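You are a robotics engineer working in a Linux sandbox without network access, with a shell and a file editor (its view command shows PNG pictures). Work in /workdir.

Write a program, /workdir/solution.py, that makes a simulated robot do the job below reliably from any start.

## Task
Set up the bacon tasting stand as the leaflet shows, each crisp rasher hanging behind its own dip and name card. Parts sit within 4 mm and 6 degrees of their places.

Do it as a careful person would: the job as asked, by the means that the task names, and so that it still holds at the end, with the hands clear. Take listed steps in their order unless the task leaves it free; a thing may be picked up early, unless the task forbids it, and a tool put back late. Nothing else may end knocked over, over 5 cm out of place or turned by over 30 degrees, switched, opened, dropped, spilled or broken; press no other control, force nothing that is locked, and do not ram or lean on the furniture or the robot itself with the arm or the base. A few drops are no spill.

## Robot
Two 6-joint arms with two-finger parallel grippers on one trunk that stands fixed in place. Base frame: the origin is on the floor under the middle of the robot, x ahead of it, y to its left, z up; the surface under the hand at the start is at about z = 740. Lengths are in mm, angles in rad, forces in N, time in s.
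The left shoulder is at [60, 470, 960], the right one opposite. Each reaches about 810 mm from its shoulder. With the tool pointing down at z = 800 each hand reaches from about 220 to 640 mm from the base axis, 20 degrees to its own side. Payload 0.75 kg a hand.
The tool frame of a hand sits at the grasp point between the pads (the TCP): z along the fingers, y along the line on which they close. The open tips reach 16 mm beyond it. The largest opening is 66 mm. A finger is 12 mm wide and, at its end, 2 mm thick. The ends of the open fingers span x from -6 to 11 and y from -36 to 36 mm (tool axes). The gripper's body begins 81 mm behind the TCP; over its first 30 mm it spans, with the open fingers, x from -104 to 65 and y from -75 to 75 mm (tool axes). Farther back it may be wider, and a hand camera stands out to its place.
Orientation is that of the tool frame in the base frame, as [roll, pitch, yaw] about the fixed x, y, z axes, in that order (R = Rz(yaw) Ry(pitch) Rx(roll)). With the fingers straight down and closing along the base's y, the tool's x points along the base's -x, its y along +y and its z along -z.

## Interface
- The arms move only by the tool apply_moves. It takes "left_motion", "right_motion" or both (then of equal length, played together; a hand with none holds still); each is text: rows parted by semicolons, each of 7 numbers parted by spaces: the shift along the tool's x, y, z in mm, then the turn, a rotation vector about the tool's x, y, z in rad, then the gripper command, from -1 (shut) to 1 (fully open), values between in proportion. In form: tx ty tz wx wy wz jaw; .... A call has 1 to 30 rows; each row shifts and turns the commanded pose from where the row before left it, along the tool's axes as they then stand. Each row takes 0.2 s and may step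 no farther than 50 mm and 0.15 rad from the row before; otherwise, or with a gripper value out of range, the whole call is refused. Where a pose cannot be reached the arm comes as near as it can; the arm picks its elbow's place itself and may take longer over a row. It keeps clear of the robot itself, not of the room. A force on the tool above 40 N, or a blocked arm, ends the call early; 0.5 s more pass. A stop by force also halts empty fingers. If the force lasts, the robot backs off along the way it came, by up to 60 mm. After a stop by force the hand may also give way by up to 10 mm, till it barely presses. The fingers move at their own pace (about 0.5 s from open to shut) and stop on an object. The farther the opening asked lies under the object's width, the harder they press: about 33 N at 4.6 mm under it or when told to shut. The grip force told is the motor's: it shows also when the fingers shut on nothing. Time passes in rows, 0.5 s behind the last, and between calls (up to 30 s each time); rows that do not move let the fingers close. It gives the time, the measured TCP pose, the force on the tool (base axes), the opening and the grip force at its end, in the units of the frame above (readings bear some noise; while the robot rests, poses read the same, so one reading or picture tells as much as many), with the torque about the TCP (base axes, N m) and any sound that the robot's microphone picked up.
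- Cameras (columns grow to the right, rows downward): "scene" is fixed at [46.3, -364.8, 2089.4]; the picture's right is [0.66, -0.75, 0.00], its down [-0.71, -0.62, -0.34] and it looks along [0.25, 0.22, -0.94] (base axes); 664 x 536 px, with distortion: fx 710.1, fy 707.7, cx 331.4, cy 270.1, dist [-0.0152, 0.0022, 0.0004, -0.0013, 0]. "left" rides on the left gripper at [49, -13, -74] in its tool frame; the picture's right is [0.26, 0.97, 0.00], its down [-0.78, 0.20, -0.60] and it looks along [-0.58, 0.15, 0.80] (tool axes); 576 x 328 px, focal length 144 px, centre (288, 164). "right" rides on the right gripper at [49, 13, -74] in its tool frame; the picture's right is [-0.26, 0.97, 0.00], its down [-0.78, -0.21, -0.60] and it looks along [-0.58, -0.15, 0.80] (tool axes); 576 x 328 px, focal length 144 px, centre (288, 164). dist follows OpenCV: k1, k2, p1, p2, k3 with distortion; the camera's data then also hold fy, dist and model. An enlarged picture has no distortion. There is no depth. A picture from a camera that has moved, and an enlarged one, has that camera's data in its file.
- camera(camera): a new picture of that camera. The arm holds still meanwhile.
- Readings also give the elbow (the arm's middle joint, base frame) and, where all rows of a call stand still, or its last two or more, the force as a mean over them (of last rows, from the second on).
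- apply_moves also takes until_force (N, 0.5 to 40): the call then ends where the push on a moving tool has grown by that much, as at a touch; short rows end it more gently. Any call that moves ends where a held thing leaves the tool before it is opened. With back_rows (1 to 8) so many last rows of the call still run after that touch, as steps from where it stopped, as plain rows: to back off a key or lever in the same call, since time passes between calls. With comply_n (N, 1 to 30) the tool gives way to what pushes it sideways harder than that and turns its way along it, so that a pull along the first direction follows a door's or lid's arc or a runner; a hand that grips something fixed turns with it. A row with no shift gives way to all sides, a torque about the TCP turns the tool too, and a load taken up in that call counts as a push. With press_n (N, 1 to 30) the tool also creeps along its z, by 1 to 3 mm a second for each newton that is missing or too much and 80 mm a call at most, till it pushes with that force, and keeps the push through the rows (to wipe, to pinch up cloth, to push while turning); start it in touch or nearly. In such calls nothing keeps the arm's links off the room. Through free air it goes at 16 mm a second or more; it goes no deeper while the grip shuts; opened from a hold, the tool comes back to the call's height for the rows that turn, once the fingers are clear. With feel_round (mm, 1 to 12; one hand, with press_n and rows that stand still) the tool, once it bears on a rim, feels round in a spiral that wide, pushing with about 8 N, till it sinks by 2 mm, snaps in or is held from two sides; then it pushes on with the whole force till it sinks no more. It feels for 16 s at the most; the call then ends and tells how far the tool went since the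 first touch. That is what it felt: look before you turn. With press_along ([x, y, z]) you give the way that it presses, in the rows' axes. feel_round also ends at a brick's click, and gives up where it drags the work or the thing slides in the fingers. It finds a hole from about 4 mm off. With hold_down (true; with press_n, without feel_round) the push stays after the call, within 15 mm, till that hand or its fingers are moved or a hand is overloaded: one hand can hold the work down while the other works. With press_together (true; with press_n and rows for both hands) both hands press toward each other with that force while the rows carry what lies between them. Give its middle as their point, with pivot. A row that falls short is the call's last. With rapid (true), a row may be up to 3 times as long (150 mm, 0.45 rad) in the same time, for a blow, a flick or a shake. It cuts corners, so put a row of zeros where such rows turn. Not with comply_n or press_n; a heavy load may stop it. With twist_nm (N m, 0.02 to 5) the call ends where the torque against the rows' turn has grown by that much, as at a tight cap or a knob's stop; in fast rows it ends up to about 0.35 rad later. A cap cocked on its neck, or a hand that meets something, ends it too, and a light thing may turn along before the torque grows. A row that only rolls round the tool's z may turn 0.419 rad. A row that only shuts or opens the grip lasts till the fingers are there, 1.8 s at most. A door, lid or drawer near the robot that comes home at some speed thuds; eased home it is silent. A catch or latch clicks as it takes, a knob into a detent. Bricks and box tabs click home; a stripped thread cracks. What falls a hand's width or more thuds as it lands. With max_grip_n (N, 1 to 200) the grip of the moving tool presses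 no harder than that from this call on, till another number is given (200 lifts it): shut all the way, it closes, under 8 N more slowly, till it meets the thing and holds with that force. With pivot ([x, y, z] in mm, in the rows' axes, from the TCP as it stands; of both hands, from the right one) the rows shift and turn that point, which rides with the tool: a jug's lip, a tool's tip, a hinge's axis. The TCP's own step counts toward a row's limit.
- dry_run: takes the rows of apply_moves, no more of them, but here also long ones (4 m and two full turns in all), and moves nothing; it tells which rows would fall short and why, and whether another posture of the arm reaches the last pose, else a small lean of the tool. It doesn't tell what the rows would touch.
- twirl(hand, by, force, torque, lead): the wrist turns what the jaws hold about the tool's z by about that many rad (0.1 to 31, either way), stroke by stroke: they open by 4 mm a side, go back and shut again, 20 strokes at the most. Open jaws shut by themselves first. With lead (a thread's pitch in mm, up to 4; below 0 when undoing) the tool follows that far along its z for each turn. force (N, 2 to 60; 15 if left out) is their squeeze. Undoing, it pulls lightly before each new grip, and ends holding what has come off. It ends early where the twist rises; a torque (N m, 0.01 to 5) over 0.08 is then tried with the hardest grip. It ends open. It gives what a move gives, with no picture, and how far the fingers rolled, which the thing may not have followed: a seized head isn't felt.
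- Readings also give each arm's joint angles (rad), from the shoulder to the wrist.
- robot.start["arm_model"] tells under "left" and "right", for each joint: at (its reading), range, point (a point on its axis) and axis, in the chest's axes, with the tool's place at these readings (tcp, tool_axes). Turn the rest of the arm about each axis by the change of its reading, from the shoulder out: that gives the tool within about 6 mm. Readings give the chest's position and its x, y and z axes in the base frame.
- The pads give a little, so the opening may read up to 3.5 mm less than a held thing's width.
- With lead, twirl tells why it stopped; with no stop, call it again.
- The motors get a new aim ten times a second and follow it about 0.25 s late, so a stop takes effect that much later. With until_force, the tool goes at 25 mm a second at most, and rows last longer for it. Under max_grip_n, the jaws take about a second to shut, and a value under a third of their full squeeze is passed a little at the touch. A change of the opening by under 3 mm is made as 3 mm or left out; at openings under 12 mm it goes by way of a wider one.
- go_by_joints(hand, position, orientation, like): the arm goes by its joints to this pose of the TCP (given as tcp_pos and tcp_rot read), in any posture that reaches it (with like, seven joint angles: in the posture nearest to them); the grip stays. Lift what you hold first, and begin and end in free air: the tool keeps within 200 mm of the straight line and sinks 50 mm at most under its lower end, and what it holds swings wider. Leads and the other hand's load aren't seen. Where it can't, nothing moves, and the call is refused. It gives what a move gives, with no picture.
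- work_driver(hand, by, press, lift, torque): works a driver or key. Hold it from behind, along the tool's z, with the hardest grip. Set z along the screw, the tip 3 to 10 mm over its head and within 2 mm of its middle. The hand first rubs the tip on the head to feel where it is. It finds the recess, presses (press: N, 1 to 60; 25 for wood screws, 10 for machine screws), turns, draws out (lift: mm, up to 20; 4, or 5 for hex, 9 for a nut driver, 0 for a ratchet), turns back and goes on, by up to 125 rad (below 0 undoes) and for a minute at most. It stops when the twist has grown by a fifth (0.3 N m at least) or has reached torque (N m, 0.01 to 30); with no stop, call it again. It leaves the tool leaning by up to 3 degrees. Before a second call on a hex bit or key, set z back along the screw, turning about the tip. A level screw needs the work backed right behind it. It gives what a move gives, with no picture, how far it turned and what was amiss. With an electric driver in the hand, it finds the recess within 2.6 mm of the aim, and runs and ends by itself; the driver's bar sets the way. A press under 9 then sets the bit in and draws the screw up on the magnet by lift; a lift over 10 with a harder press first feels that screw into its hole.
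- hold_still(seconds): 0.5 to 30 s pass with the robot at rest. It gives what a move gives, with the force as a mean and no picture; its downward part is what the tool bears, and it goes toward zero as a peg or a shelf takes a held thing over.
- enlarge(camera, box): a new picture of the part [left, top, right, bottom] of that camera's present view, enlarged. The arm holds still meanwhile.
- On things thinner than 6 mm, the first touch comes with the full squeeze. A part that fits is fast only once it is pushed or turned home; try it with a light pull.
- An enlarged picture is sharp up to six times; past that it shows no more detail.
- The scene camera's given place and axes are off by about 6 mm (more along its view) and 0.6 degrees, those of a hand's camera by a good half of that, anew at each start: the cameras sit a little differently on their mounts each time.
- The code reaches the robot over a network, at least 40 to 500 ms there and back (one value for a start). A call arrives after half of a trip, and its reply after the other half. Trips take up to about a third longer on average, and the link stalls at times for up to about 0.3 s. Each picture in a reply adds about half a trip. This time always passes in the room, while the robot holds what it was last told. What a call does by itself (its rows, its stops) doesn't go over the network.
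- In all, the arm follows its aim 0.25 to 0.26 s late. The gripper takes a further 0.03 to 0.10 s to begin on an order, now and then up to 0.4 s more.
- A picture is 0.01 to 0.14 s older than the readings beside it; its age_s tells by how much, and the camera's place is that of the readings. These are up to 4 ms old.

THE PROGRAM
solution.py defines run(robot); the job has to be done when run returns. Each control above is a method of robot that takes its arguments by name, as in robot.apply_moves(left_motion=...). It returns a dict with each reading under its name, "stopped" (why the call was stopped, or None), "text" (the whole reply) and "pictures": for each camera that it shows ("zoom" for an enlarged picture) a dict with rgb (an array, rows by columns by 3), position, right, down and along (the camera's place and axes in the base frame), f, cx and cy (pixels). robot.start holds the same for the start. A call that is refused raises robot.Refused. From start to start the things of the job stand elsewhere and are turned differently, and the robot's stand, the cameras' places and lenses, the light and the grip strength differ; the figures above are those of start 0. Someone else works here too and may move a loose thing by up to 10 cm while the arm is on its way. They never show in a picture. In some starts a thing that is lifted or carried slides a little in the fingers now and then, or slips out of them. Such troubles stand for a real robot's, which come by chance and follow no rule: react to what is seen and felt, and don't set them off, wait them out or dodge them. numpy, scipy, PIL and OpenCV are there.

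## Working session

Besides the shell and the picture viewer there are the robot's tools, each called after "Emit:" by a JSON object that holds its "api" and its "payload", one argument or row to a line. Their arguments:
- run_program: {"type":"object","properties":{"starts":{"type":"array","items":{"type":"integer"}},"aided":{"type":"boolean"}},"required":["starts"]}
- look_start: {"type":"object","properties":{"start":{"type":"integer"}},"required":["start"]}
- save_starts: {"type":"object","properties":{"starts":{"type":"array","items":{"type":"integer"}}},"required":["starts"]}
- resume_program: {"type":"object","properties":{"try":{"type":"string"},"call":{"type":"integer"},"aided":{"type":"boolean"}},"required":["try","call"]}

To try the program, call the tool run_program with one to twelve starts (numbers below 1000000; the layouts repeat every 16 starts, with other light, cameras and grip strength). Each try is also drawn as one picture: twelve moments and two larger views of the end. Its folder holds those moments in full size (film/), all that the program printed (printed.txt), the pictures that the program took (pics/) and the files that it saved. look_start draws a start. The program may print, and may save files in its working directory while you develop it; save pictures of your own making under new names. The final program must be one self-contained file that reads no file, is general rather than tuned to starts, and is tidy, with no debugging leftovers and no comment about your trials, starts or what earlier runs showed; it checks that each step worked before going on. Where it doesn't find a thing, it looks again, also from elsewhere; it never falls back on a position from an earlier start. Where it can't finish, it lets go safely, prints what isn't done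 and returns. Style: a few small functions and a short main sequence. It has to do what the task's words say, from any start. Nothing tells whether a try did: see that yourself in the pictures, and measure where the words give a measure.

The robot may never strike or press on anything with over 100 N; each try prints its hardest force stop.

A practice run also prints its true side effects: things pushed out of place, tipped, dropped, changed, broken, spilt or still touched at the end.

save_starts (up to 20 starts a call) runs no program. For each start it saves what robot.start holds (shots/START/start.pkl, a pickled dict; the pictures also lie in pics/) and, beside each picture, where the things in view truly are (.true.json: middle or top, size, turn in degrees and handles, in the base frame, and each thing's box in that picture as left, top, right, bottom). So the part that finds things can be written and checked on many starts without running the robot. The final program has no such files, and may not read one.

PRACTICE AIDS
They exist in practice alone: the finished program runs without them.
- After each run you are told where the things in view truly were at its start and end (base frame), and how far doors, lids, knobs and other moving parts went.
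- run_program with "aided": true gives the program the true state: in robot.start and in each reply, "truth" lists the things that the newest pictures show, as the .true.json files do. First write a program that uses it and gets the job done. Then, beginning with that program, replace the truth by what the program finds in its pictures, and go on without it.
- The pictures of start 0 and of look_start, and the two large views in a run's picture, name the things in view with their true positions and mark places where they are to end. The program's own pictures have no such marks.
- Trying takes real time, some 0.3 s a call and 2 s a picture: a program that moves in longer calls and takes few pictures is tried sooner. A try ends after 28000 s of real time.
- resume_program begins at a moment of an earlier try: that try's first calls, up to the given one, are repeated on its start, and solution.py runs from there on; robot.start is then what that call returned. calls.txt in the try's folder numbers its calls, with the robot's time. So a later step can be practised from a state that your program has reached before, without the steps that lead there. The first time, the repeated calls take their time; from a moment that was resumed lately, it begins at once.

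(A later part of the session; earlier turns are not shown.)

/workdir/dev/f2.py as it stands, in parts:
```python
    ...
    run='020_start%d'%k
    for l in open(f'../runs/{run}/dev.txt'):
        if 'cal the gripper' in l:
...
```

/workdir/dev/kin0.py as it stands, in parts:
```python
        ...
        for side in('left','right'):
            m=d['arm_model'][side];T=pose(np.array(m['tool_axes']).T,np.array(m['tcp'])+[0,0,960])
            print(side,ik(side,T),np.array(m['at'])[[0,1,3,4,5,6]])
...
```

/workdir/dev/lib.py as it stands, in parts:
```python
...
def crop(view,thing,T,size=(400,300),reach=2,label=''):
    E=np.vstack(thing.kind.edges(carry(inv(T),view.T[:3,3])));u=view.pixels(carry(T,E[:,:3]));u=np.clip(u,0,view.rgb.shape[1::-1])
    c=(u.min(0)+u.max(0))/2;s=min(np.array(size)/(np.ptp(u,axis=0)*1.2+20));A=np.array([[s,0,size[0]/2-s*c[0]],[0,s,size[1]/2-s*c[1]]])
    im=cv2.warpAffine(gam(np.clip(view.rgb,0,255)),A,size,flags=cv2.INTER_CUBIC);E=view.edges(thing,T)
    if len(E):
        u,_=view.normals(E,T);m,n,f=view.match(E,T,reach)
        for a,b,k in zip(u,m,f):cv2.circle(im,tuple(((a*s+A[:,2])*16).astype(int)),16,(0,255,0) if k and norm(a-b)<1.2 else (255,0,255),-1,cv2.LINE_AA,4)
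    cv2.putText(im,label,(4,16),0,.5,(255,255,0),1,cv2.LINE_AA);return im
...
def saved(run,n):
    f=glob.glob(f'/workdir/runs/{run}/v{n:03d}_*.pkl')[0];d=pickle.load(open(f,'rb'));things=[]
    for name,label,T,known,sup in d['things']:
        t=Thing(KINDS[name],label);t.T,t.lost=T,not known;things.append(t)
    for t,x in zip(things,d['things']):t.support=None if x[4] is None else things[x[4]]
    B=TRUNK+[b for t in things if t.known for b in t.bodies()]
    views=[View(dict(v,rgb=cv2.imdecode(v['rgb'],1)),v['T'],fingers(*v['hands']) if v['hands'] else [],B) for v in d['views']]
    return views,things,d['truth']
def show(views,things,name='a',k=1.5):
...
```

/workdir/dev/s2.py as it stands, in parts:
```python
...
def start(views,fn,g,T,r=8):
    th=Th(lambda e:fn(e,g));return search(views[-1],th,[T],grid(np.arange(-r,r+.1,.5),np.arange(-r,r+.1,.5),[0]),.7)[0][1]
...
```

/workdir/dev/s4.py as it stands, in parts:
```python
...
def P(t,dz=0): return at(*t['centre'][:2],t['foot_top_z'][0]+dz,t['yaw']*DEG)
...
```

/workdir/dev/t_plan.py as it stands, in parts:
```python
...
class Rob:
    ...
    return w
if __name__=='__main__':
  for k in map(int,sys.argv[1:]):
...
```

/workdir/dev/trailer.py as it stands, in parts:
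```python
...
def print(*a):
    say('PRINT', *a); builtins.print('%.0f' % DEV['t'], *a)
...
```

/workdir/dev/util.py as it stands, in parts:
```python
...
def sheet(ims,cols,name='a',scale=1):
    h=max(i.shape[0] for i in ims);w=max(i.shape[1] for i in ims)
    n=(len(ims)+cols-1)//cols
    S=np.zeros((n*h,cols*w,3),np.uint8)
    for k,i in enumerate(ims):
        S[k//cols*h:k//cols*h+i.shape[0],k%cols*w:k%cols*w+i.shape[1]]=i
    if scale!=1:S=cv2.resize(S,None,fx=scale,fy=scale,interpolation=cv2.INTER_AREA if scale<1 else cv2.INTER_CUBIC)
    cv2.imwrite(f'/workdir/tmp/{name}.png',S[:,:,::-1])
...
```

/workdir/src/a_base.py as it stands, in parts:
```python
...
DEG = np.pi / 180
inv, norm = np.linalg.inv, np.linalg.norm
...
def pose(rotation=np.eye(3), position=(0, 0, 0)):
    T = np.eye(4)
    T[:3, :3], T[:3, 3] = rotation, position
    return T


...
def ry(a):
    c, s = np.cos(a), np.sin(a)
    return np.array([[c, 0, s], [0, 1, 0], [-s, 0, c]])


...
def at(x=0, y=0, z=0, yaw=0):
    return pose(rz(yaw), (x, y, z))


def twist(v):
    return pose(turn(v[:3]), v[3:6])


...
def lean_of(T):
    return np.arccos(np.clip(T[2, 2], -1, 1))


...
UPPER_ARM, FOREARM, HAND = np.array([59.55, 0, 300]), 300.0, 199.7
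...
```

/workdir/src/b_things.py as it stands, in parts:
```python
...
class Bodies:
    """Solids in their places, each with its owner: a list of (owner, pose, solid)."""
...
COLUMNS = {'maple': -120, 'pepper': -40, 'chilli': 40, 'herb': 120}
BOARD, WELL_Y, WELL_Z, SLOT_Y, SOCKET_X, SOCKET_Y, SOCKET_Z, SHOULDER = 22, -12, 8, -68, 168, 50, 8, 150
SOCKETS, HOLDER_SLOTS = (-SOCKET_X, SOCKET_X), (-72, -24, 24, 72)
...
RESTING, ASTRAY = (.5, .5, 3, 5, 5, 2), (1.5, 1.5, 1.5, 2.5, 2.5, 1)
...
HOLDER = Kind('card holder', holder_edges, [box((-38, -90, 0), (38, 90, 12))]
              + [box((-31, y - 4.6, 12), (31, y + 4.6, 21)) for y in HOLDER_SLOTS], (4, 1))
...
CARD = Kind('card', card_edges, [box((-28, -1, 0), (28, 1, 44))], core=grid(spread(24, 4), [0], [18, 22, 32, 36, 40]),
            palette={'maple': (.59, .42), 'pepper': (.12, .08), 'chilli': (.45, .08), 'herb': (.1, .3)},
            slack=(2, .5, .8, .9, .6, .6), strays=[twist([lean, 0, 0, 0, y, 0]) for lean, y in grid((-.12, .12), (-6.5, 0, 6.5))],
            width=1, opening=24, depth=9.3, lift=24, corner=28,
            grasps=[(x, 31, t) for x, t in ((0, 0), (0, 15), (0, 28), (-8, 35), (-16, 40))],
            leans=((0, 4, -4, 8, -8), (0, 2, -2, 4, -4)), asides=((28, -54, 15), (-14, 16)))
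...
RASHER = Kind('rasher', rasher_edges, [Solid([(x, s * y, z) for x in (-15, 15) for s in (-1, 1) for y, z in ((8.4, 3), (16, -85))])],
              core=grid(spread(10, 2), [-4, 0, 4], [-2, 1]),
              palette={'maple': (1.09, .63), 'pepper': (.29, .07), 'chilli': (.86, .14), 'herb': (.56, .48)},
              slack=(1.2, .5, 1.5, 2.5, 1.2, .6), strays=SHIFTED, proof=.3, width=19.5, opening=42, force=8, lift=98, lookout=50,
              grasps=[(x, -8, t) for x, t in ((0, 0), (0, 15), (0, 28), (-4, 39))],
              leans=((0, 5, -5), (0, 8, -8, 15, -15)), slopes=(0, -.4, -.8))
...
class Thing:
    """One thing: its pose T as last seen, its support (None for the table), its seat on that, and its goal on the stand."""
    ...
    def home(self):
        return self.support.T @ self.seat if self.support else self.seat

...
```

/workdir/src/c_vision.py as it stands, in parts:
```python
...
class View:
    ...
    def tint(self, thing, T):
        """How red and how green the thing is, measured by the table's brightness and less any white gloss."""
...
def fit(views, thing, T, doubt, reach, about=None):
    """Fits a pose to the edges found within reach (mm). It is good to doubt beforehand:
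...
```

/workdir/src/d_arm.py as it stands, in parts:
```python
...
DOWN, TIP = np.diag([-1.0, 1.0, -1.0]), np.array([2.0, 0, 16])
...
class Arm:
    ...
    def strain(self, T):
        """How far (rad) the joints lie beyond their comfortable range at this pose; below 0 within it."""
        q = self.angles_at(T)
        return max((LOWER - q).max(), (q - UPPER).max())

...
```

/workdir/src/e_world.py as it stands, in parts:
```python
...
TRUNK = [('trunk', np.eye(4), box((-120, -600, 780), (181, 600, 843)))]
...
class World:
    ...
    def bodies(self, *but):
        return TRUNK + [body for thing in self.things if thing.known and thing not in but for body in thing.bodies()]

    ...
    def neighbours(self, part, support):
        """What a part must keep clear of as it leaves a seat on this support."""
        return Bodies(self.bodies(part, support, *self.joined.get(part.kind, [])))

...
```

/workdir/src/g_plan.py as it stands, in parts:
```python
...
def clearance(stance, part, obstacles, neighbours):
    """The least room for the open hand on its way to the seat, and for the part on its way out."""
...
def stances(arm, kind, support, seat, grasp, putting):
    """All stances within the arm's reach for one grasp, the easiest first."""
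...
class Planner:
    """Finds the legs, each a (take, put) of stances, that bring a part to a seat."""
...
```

View /workdir/tmp/a.png

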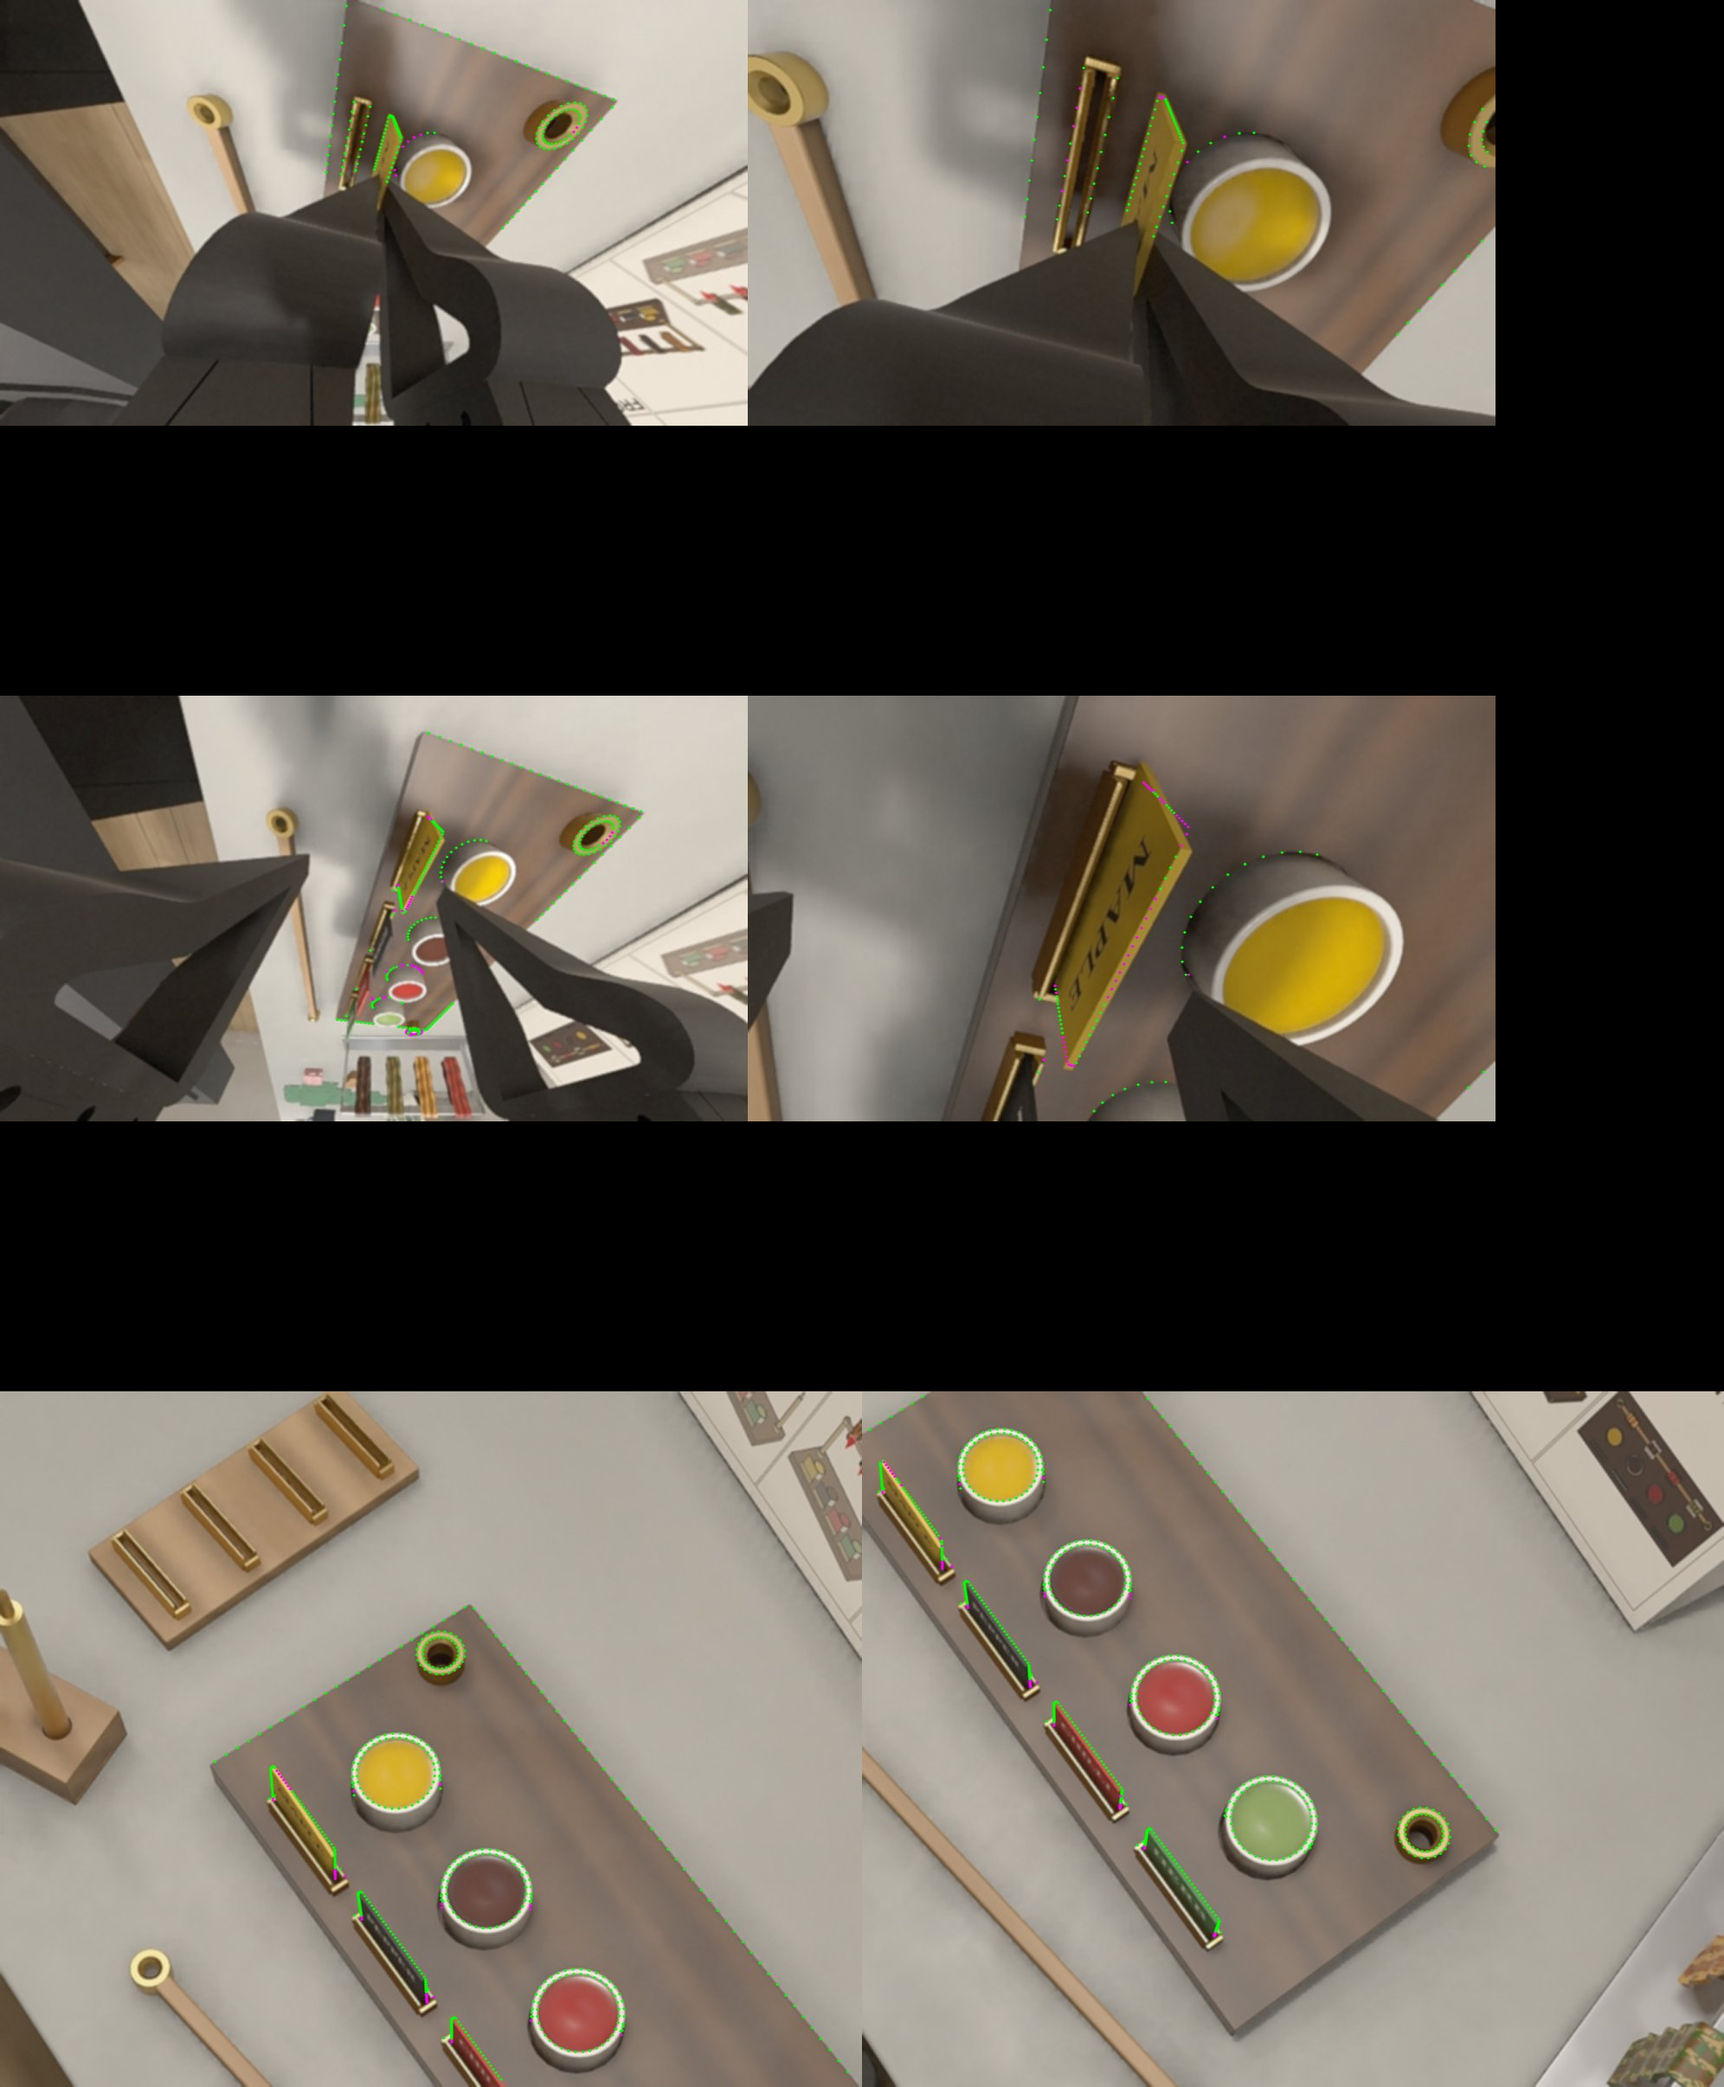

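```bash
cd /workdir/dev; cat t_spot.py; cat > u1.py <<'E'
from lib import *
import sys
run,n=sys.argv[1],int(sys.argv[2])
(v,),things,truth=saved(run,n)
for t in things:
    if t.kind in(CARD,RASHER):print(t,t.known,t.support,t.T[:3,3])
holder=[t for t in things if t.kind is HOLDER][0];stand=things[0]
cards=[t for t in things if t.kind is CARD]
v.bodies=Bodies(TRUNK+[b for t in things if t.known and t.kind is not CARD for b in t.bodies()])
ims=[]
for sup,seat in [(holder,at(0,y,12)) for y in HOLDER_SLOTS]+[(stand,at(x,SLOT_Y,BOARD)) for x in COLUMNS.values()]:
    f=fit([v],Thing(CARD),sup.T@seat,ASTRAY,3);r=[]
    for c in cards:
        g=fit([v],c,sup.T@seat,ASTRAY,3);r.append('%s %.2f/%.2f'%(c.label,g.share,norm(v.tint(c,g.T)-CARD.palette[c.label])))
    print(sup,'%.2f'%f.share,v.tint(Thing(CARD),f.T),r);ims.append(crop(v,Thing(CARD),f.T,(300,300)))
sheet(ims,4)
E
python u1.py 032_start22 1; python u1.py 032_start22 2; grep -E "SURVEY|CALIB" ../runs/032_start22/dev.txt ../runs/032_start25/dev.txt | cut -c9-420 | head -20
```

```text
from t_plan import *
import sys
NAME={CUP:dict(maple='mustard cup',pepper='barbecue sauce cup',chilli='ketchup cup',herb='herb dip cup'),CARD:{f:f+' name card' for f in COLUMNS},RASHER:{f:'crisp %s rasher'%f for f in COLUMNS},STAND:{'':'walnut tasting stand'},RAIL:{'':'bacon rail'}}
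files=sorted(glob.glob('/workdir/runs/02[2-5]_*/v001_survey.pkl'))
for f in files[int(sys.argv[1])::2]:
    run=f.split('/')[-2];views,things,truth=saved(run,1);v=views[0];w=World(Rob(0));v.bodies=Bodies(w.bodies());t0=time.time();survey(w,v,w.things);msg=''
    for t,u in zip(w.things,things):
        if not t.known:msg+=' MISSING %s'%t;continue
        if t.kind in NAME:
            c=[x for x in truth if x['name']==NAME[t.kind][t.label]]
            if c and norm(t.T[:2,3]-c[0]['centre'][:2])>28:msg+=' WRONG %s %.0f'%(t,norm(t.T[:2,3]-c[0]['centre'][:2]))
        if norm((t.T-u.T)[:3,3])>3:msg+=' differs %s %.0f'%(t,norm((t.T-u.T)[:3,3]))
    print(run,'%.0fs'%(time.time()-t0),msg,flush=True)
the maple card True the stand [ 372.15 -282.25  762.  ]
the pepper card True the card holder [463.35  79.59 752.  ]
the chilli card True the card holder [509.12  65.12 752.  ]
the herb card True the card holder [417.58  94.06 752.  ]
the maple rasher True the rack [ 471.33 -586.38  856.  ]
the pepper rasher True the rack [ 353.55 -625.16  856.  ]
the chilli rasher True the rack [ 530.22 -566.99  856.  ]
the herb rasher True the rack [ 412.44 -605.77  856.  ]
the card holder 0.88 [0.52 0.36] ['maple 0.85/0.58', 'pepper 0.88/0.48', 'chilli 0.82/0.30', 'herb 0.00/1.03']
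the card holder 0.57 [0.64 0.12] ['maple 0.59/0.32', 'pepper 0.58/0.51', 'chilli 0.89/0.26', 'herb 0.58/0.35']
the card holder 0.68 [0.22 0.18] ['maple 0.47/0.30', 'pepper 0.77/0.13', 'chilli 0.58/0.22', 'herb 0.80/0.18']
the card holder 0.66 [0.24 0.5 ] ['maple 0.48/0.27', 'pepper 0.81/0.44', 'chilli 0.47/0.35', 'herb 0.90/0.24']
the stand 0.56 [0.38 0.29] ['maple 0.60/0.15', 'pepper 0.59/0.31', 'chilli 0.53/0.21', 'herb 0.53/0.25']
the stand 0.63 [0.41 0.32] ['maple 0.55/0.14', 'pepper 0.63/0.29', 'chilli 0.56/0.23', 'herb 0.55/0.27']
the stand 0.65 [0.26 0.19] ['maple 0.53/0.08', 'pepper 0.62/0.18', 'chilli 0.62/0.22', 'herb 0.62/0.20']
the stand 0.89 [0.24 0.18] ['maple 0.38/0.08', 'pepper 0.89/0.15', 'chilli 0.88/0.23', 'herb 0.89/0.19']
the maple card True the stand [ 367.63 -273.5   762.  ]
the pepper card True the card holder [462.07  89.24 752.  ]
the chilli card True the card holder [507.7   74.32 752.  ]
the herb card True the card holder [416.45 104.16 752.  ]
the maple rasher True the rack [ 463.8  -580.24  856.  ]
the pepper rasher True the rack [ 345.77 -618.23  856.  ]
the chilli rasher True the rack [ 522.82 -561.24  856.  ]
the herb rasher True the rack [ 404.79 -599.24  856.  ]
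the card holder 0.92 [0.52 0.36] ['maple 0.86/0.50', 'pepper 0.92/0.48', 'chilli 0.90/0.30', 'herb 0.36/0.42']
the card holder 0.64 [0.66 0.12] ['maple 0.63/0.30', 'pepper 0.64/0.49', 'chilli 0.88/0.25', 'herb 0.59/0.35']
the card holder 0.74 [0.23 0.18] ['maple 0.48/0.25', 'pepper 0.85/0.14', 'chilli 0.63/0.22', 'herb 0.86/0.18']
the card holder 0.71 [0.24 0.5 ] ['maple 0.52/0.25', 'pepper 0.88/0.44', 'chilli 0.51/0.34', 'herb 0.90/0.25']
the stand 0.56 [0.29 0.22] ['maple 0.58/0.14', 'pepper 0.64/0.22', 'chilli 0.59/0.21', 'herb 0.49/0.21']
the stand 0.65 [0.31 0.23] ['maple 0.63/0.17', 'pepper 0.64/0.24', 'chilli 0.61/0.20', 'herb 0.56/0.22']
the stand 0.65 [0.26 0.19] ['maple 0.60/0.09', 'pepper 0.65/0.18', 'chilli 0.59/0.22', 'herb 0.66/0.20']
the stand 0.81 [0.24 0.18] ['maple 0.42/0.09', 'pepper 0.82/0.15', 'chilli 0.84/0.23', 'herb 0.81/0.19']
032_start22/dev.txt:  20.7 #8 SURVEY v001_survey lost [] 
032_start22/dev.txt: 224.2 #92 CALIBRATED (array([-0.7,  0.1,  0.2,  0.1, -1. ,  5.2]), array([ 0.1, -0.4, -0.1]), array([-0.5,  4.9, -6.4]), array([ 0.1, -0.4, -0. , -0.6,  0.6, -1.3])) (array([-1.4,  0.6, -0.5,  1.9,  4.1, -2.6]), array([-0.1,  0.3, -0. ]), array([1.9, 1.2, 7.2]), array([ 0.4, -0.4, -0.1,  1.4, -1.8, -2.3])) est-true [-5.1 -4.2  0. ] yaw -0.3 tilt 0
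032_start22/dev.txt: 235.9 #98 SURVEY v002_survey lost [] 
032_start22/dev.txt: 785.0 #324 SURVEY v025_survey lost [] 
032_start22/dev.txt: 861.3 #357 SURVEY v030_survey lost [] 
032_start22/dev.txt: 861.3 #361 SURVEY v031_survey lost [] 
032_start22/dev.txt: 889.1 #371 SURVEY v033_survey lost [] 
032_start22/dev.txt: 889.1 #375 SURVEY v034_survey lost [] 
032_start22/dev.txt: 924.9 #389 SURVEY v036_survey lost [] 
032_start22/dev.txt: 924.9 #393 SURVEY v037_survey lost [] 
032_start22/dev.txt: 960.3 #407 SURVEY v039_survey lost [] 
032_start25/dev.txt:  21.3 #8 SURVEY v001_survey lost [] 
032_start25/dev.txt: 241.1 #90 CALIBRATED (array([-1.7, -0.2, -0.2,  1.2, -5.5,  2. ]), array([-0. ,  0.1,  0.4]), array([-1.1,  3.1, -1. ]), array([ 0.2,  0.1, -0.1, -1.6,  0.8, -1.6])) (array([-2.2, -0.3,  0.4,  2.8,  1.8,  4.4]), array([0.3, 0.1, 0. ]), array([ 0.1, -5.3,  3.6]), array([ 0.1, -0.1, -0.1,  2. , -0.4, -1.9])) est-true [ 4.8 -8.   0. ] yaw -1.0 tilt 0
032_start25/dev.txt: 257.1 #96 SURVEY v002_survey lost [] 
032_start25/dev.txt: 595.0 #225 SURVEY v018_survey lost [] 
032_start25/dev.txt: 917.4 #345 SURVEY v033_survey lost [] 
032_start25/dev.txt: 996.0 #375 SURVEY v037_survey lost [] 
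032_start25/dev.txt: 996.0 #379 SURVEY v038_survey lost [] 
032_start25/dev.txt: 996.0 #383 SURVEY v039_survey lost [] 
032_start25/dev.txt: 996.0 #387 SURVEY v040_survey lost [] 
```

View /workdir/tmp/a.png

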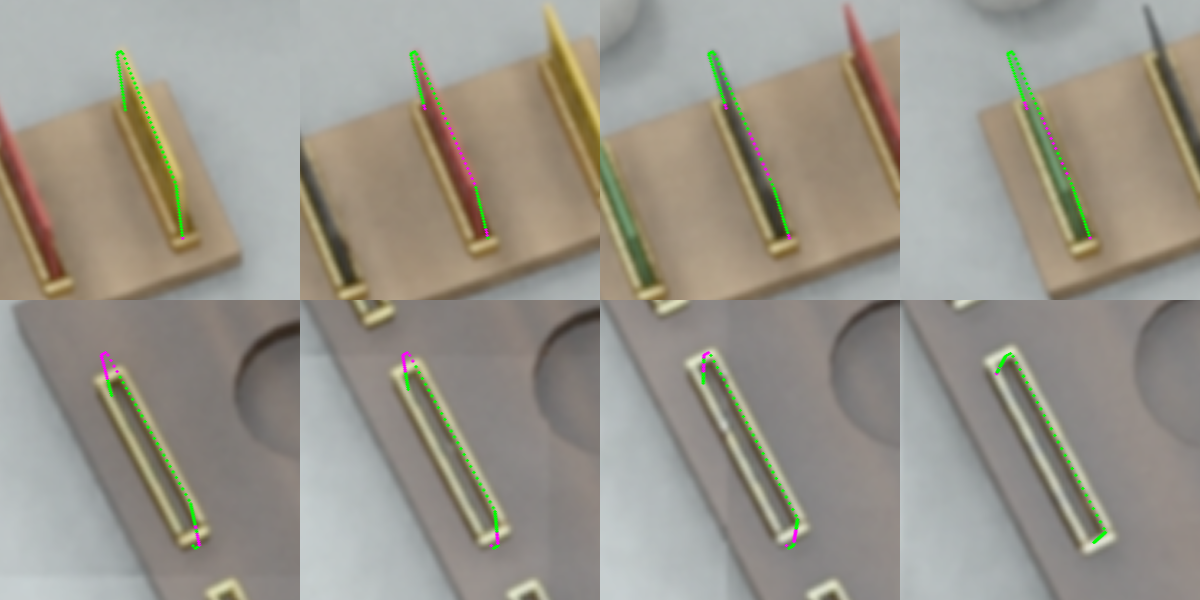

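```bash
cd /workdir/dev; cat > u2.py <<'E'
from t_plan import *
def restored(run,n):
    w=World(Rob(0));views,things,truth=saved(run,n)
    for t,u in zip(w.things,things):t.T,t.lost,t.support=u.T,u.lost,u.support and w.things[things.index(u.support)]
    for t in w.things:t.seat=inv(t.support.T)@t.T if t.support else t.T
    import re
    l=[l for l in open(f'../runs/{run}/dev.txt') if 'CALIBRATED' in l]
    if l:
        A=[np.array(x.split(','),float) for x in re.findall(r'array\(\[(.*?)\]\)',l[0])]
        for arm,(z,_,_,f) in zip(w.arms,(A[:4],A[4:])):arm.zeros=z*DEG;arm.footing=at(*arm.shoulder)@twist(f*np.repeat([DEG,1],3))
    return w,views,truth
if __name__=='__main__':
    w,views,truth=restored('032_start25',37);p=w.steps[1][0];print(p.T[:3,3],p.support);P=Planner(w,p);arm=w.arms[0]
    for g in CARD.grasps:
        print(g,[[(round(lean_of(s.posture)/DEG),round(arm.strain(s.tool),2),round(clearance(s,p,P.obstacles,w.neighbours(p,seat[0])),1)) for s in stances(arm,CARD,*seat,g,put)][:4] for seat,put in(((p.support,p.seat),False),((w.stand,p.goal),True))])
        x,z,tilt=g
        for lean in(8,12,16):
            G=at(x,0,z)@pose(ry(-tilt*DEG)@DOWN)@at(*-TIP);pv=at(0,0,z)
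            print('   lean',lean,min((round(norm((T[:3,3]-HAND*T[:3,2]-arm.shoulder))),round(arm.strain(T),2)) for T in [p.home@at(yaw=y)@pv@twist([s*lean*DEG,0,0,0,0,0])@inv(pv)@G for y in(0,np.pi) for s in(1,-1)]),end='')
        print()
    print(Rob(0).start['arm_model']['left'])
    show(views,[t for t in w.things if t.known],k=1)
E
python u2.py | cut -c1-1500
```

```text
[660.66 187.72 752.  ] the card holder
(0, 31, 0) [[], [(0, np.float64(-0.17), np.float64(17.3)), (2, np.float64(-0.2), np.float64(17.3)), (0, np.float64(-0.18), np.float64(17.3)), (4, np.float64(-0.22), np.float64(17.3))]]
   lean 8 (637, np.float64(0.3))   lean 12 (623, np.float64(0.3))   lean 16 (610, np.float64(0.3))
(0, 31, 15) [[], [(0, np.float64(-0.35), np.float64(19.0)), (0, np.float64(-0.35), np.float64(17.3)), (2, np.float64(-0.32), np.float64(17.3)), (2, np.float64(-0.37), np.float64(19.0))]]
   lean 8 (617, np.float64(0.3))   lean 12 (603, np.float64(0.2))   lean 16 (590, np.float64(-0.05))
(0, 31, 28) [[], [(0, np.float64(-0.42), np.float64(19.0)), (0, np.float64(-0.42), np.float64(17.3)), (2, np.float64(-0.41), np.float64(19.0)), (2, np.float64(-0.41), np.float64(17.3))]]
   lean 8 (604, np.float64(0.24))   lean 12 (591, np.float64(-0.02))   lean 16 (579, np.float64(-0.1))
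(-8, 31, 35) [[], [(0, np.float64(-0.46), np.float64(19.0)), (0, np.float64(-0.46), np.float64(4.5)), (2, np.float64(-0.44), np.float64(18.4)), (2, np.float64(-0.44), np.float64(5.0))]]
   lean 8 (597, np.float64(0.06))   lean 12 (585, np.float64(-0.04))   lean 16 (574, np.float64(-0.1))
(-16, 31, 40) [[], [(0, np.float64(-0.47), np.float64(3.4)), (0, np.float64(-0.47), np.float64(-9.4)), (2, np.float64(-0.46), np.float64(3.9)), (2, np.float64(-0.46), np.float64(-6.8))]]
   lean 8 (594, np.float64(0.04))   lean 12 (583, np.float64(-0.04))   lean 16 (572, np.float64(-0.09))
{'at': [0.38223, 0.12392, 0.0, 1.58912, 0.00157, 1.4488, 0.37821], 'range': [[-3.05433, 3.05433], [-1.81514, 1.22173], [0.0, 0.0], [0.03491, 3.10669], [-3.05433, 3.05433], [-1.8326, 2.19911], [-3.05433, 3.05433]], 'point': [[60.0, 470.0, -48.0], [60.0, 470.0, 0.0], [60.0, 470.0, 0.0], [149.2, 434.1, 290.3], [332.9, 360.3, 262.0], [424.8, 323.4, 247.8], [422.8, 324.0, 143.1]], 'axis': [[0.0, 0.0, -1.0], [0.3729, 0.9279, 0.0], [0.0, 0.0, 0.0], [0.3729, 0.9279, 0.0], [-0.9185, 0.3692, 0.1417], [0.3727, 0.9279, -0.0015], [0.0193, -0.0061, 0.9998]], 'slides': [False, False, False, False, False, False, False], 'tcp': [421.0, 324.6, 48.1], 'tool_axes': [[-0.9998, 0.0029, 0.0185], [0.0031, 1.0, 0.0061], [-0.0185, 0.0061, -0.9998]]}
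```

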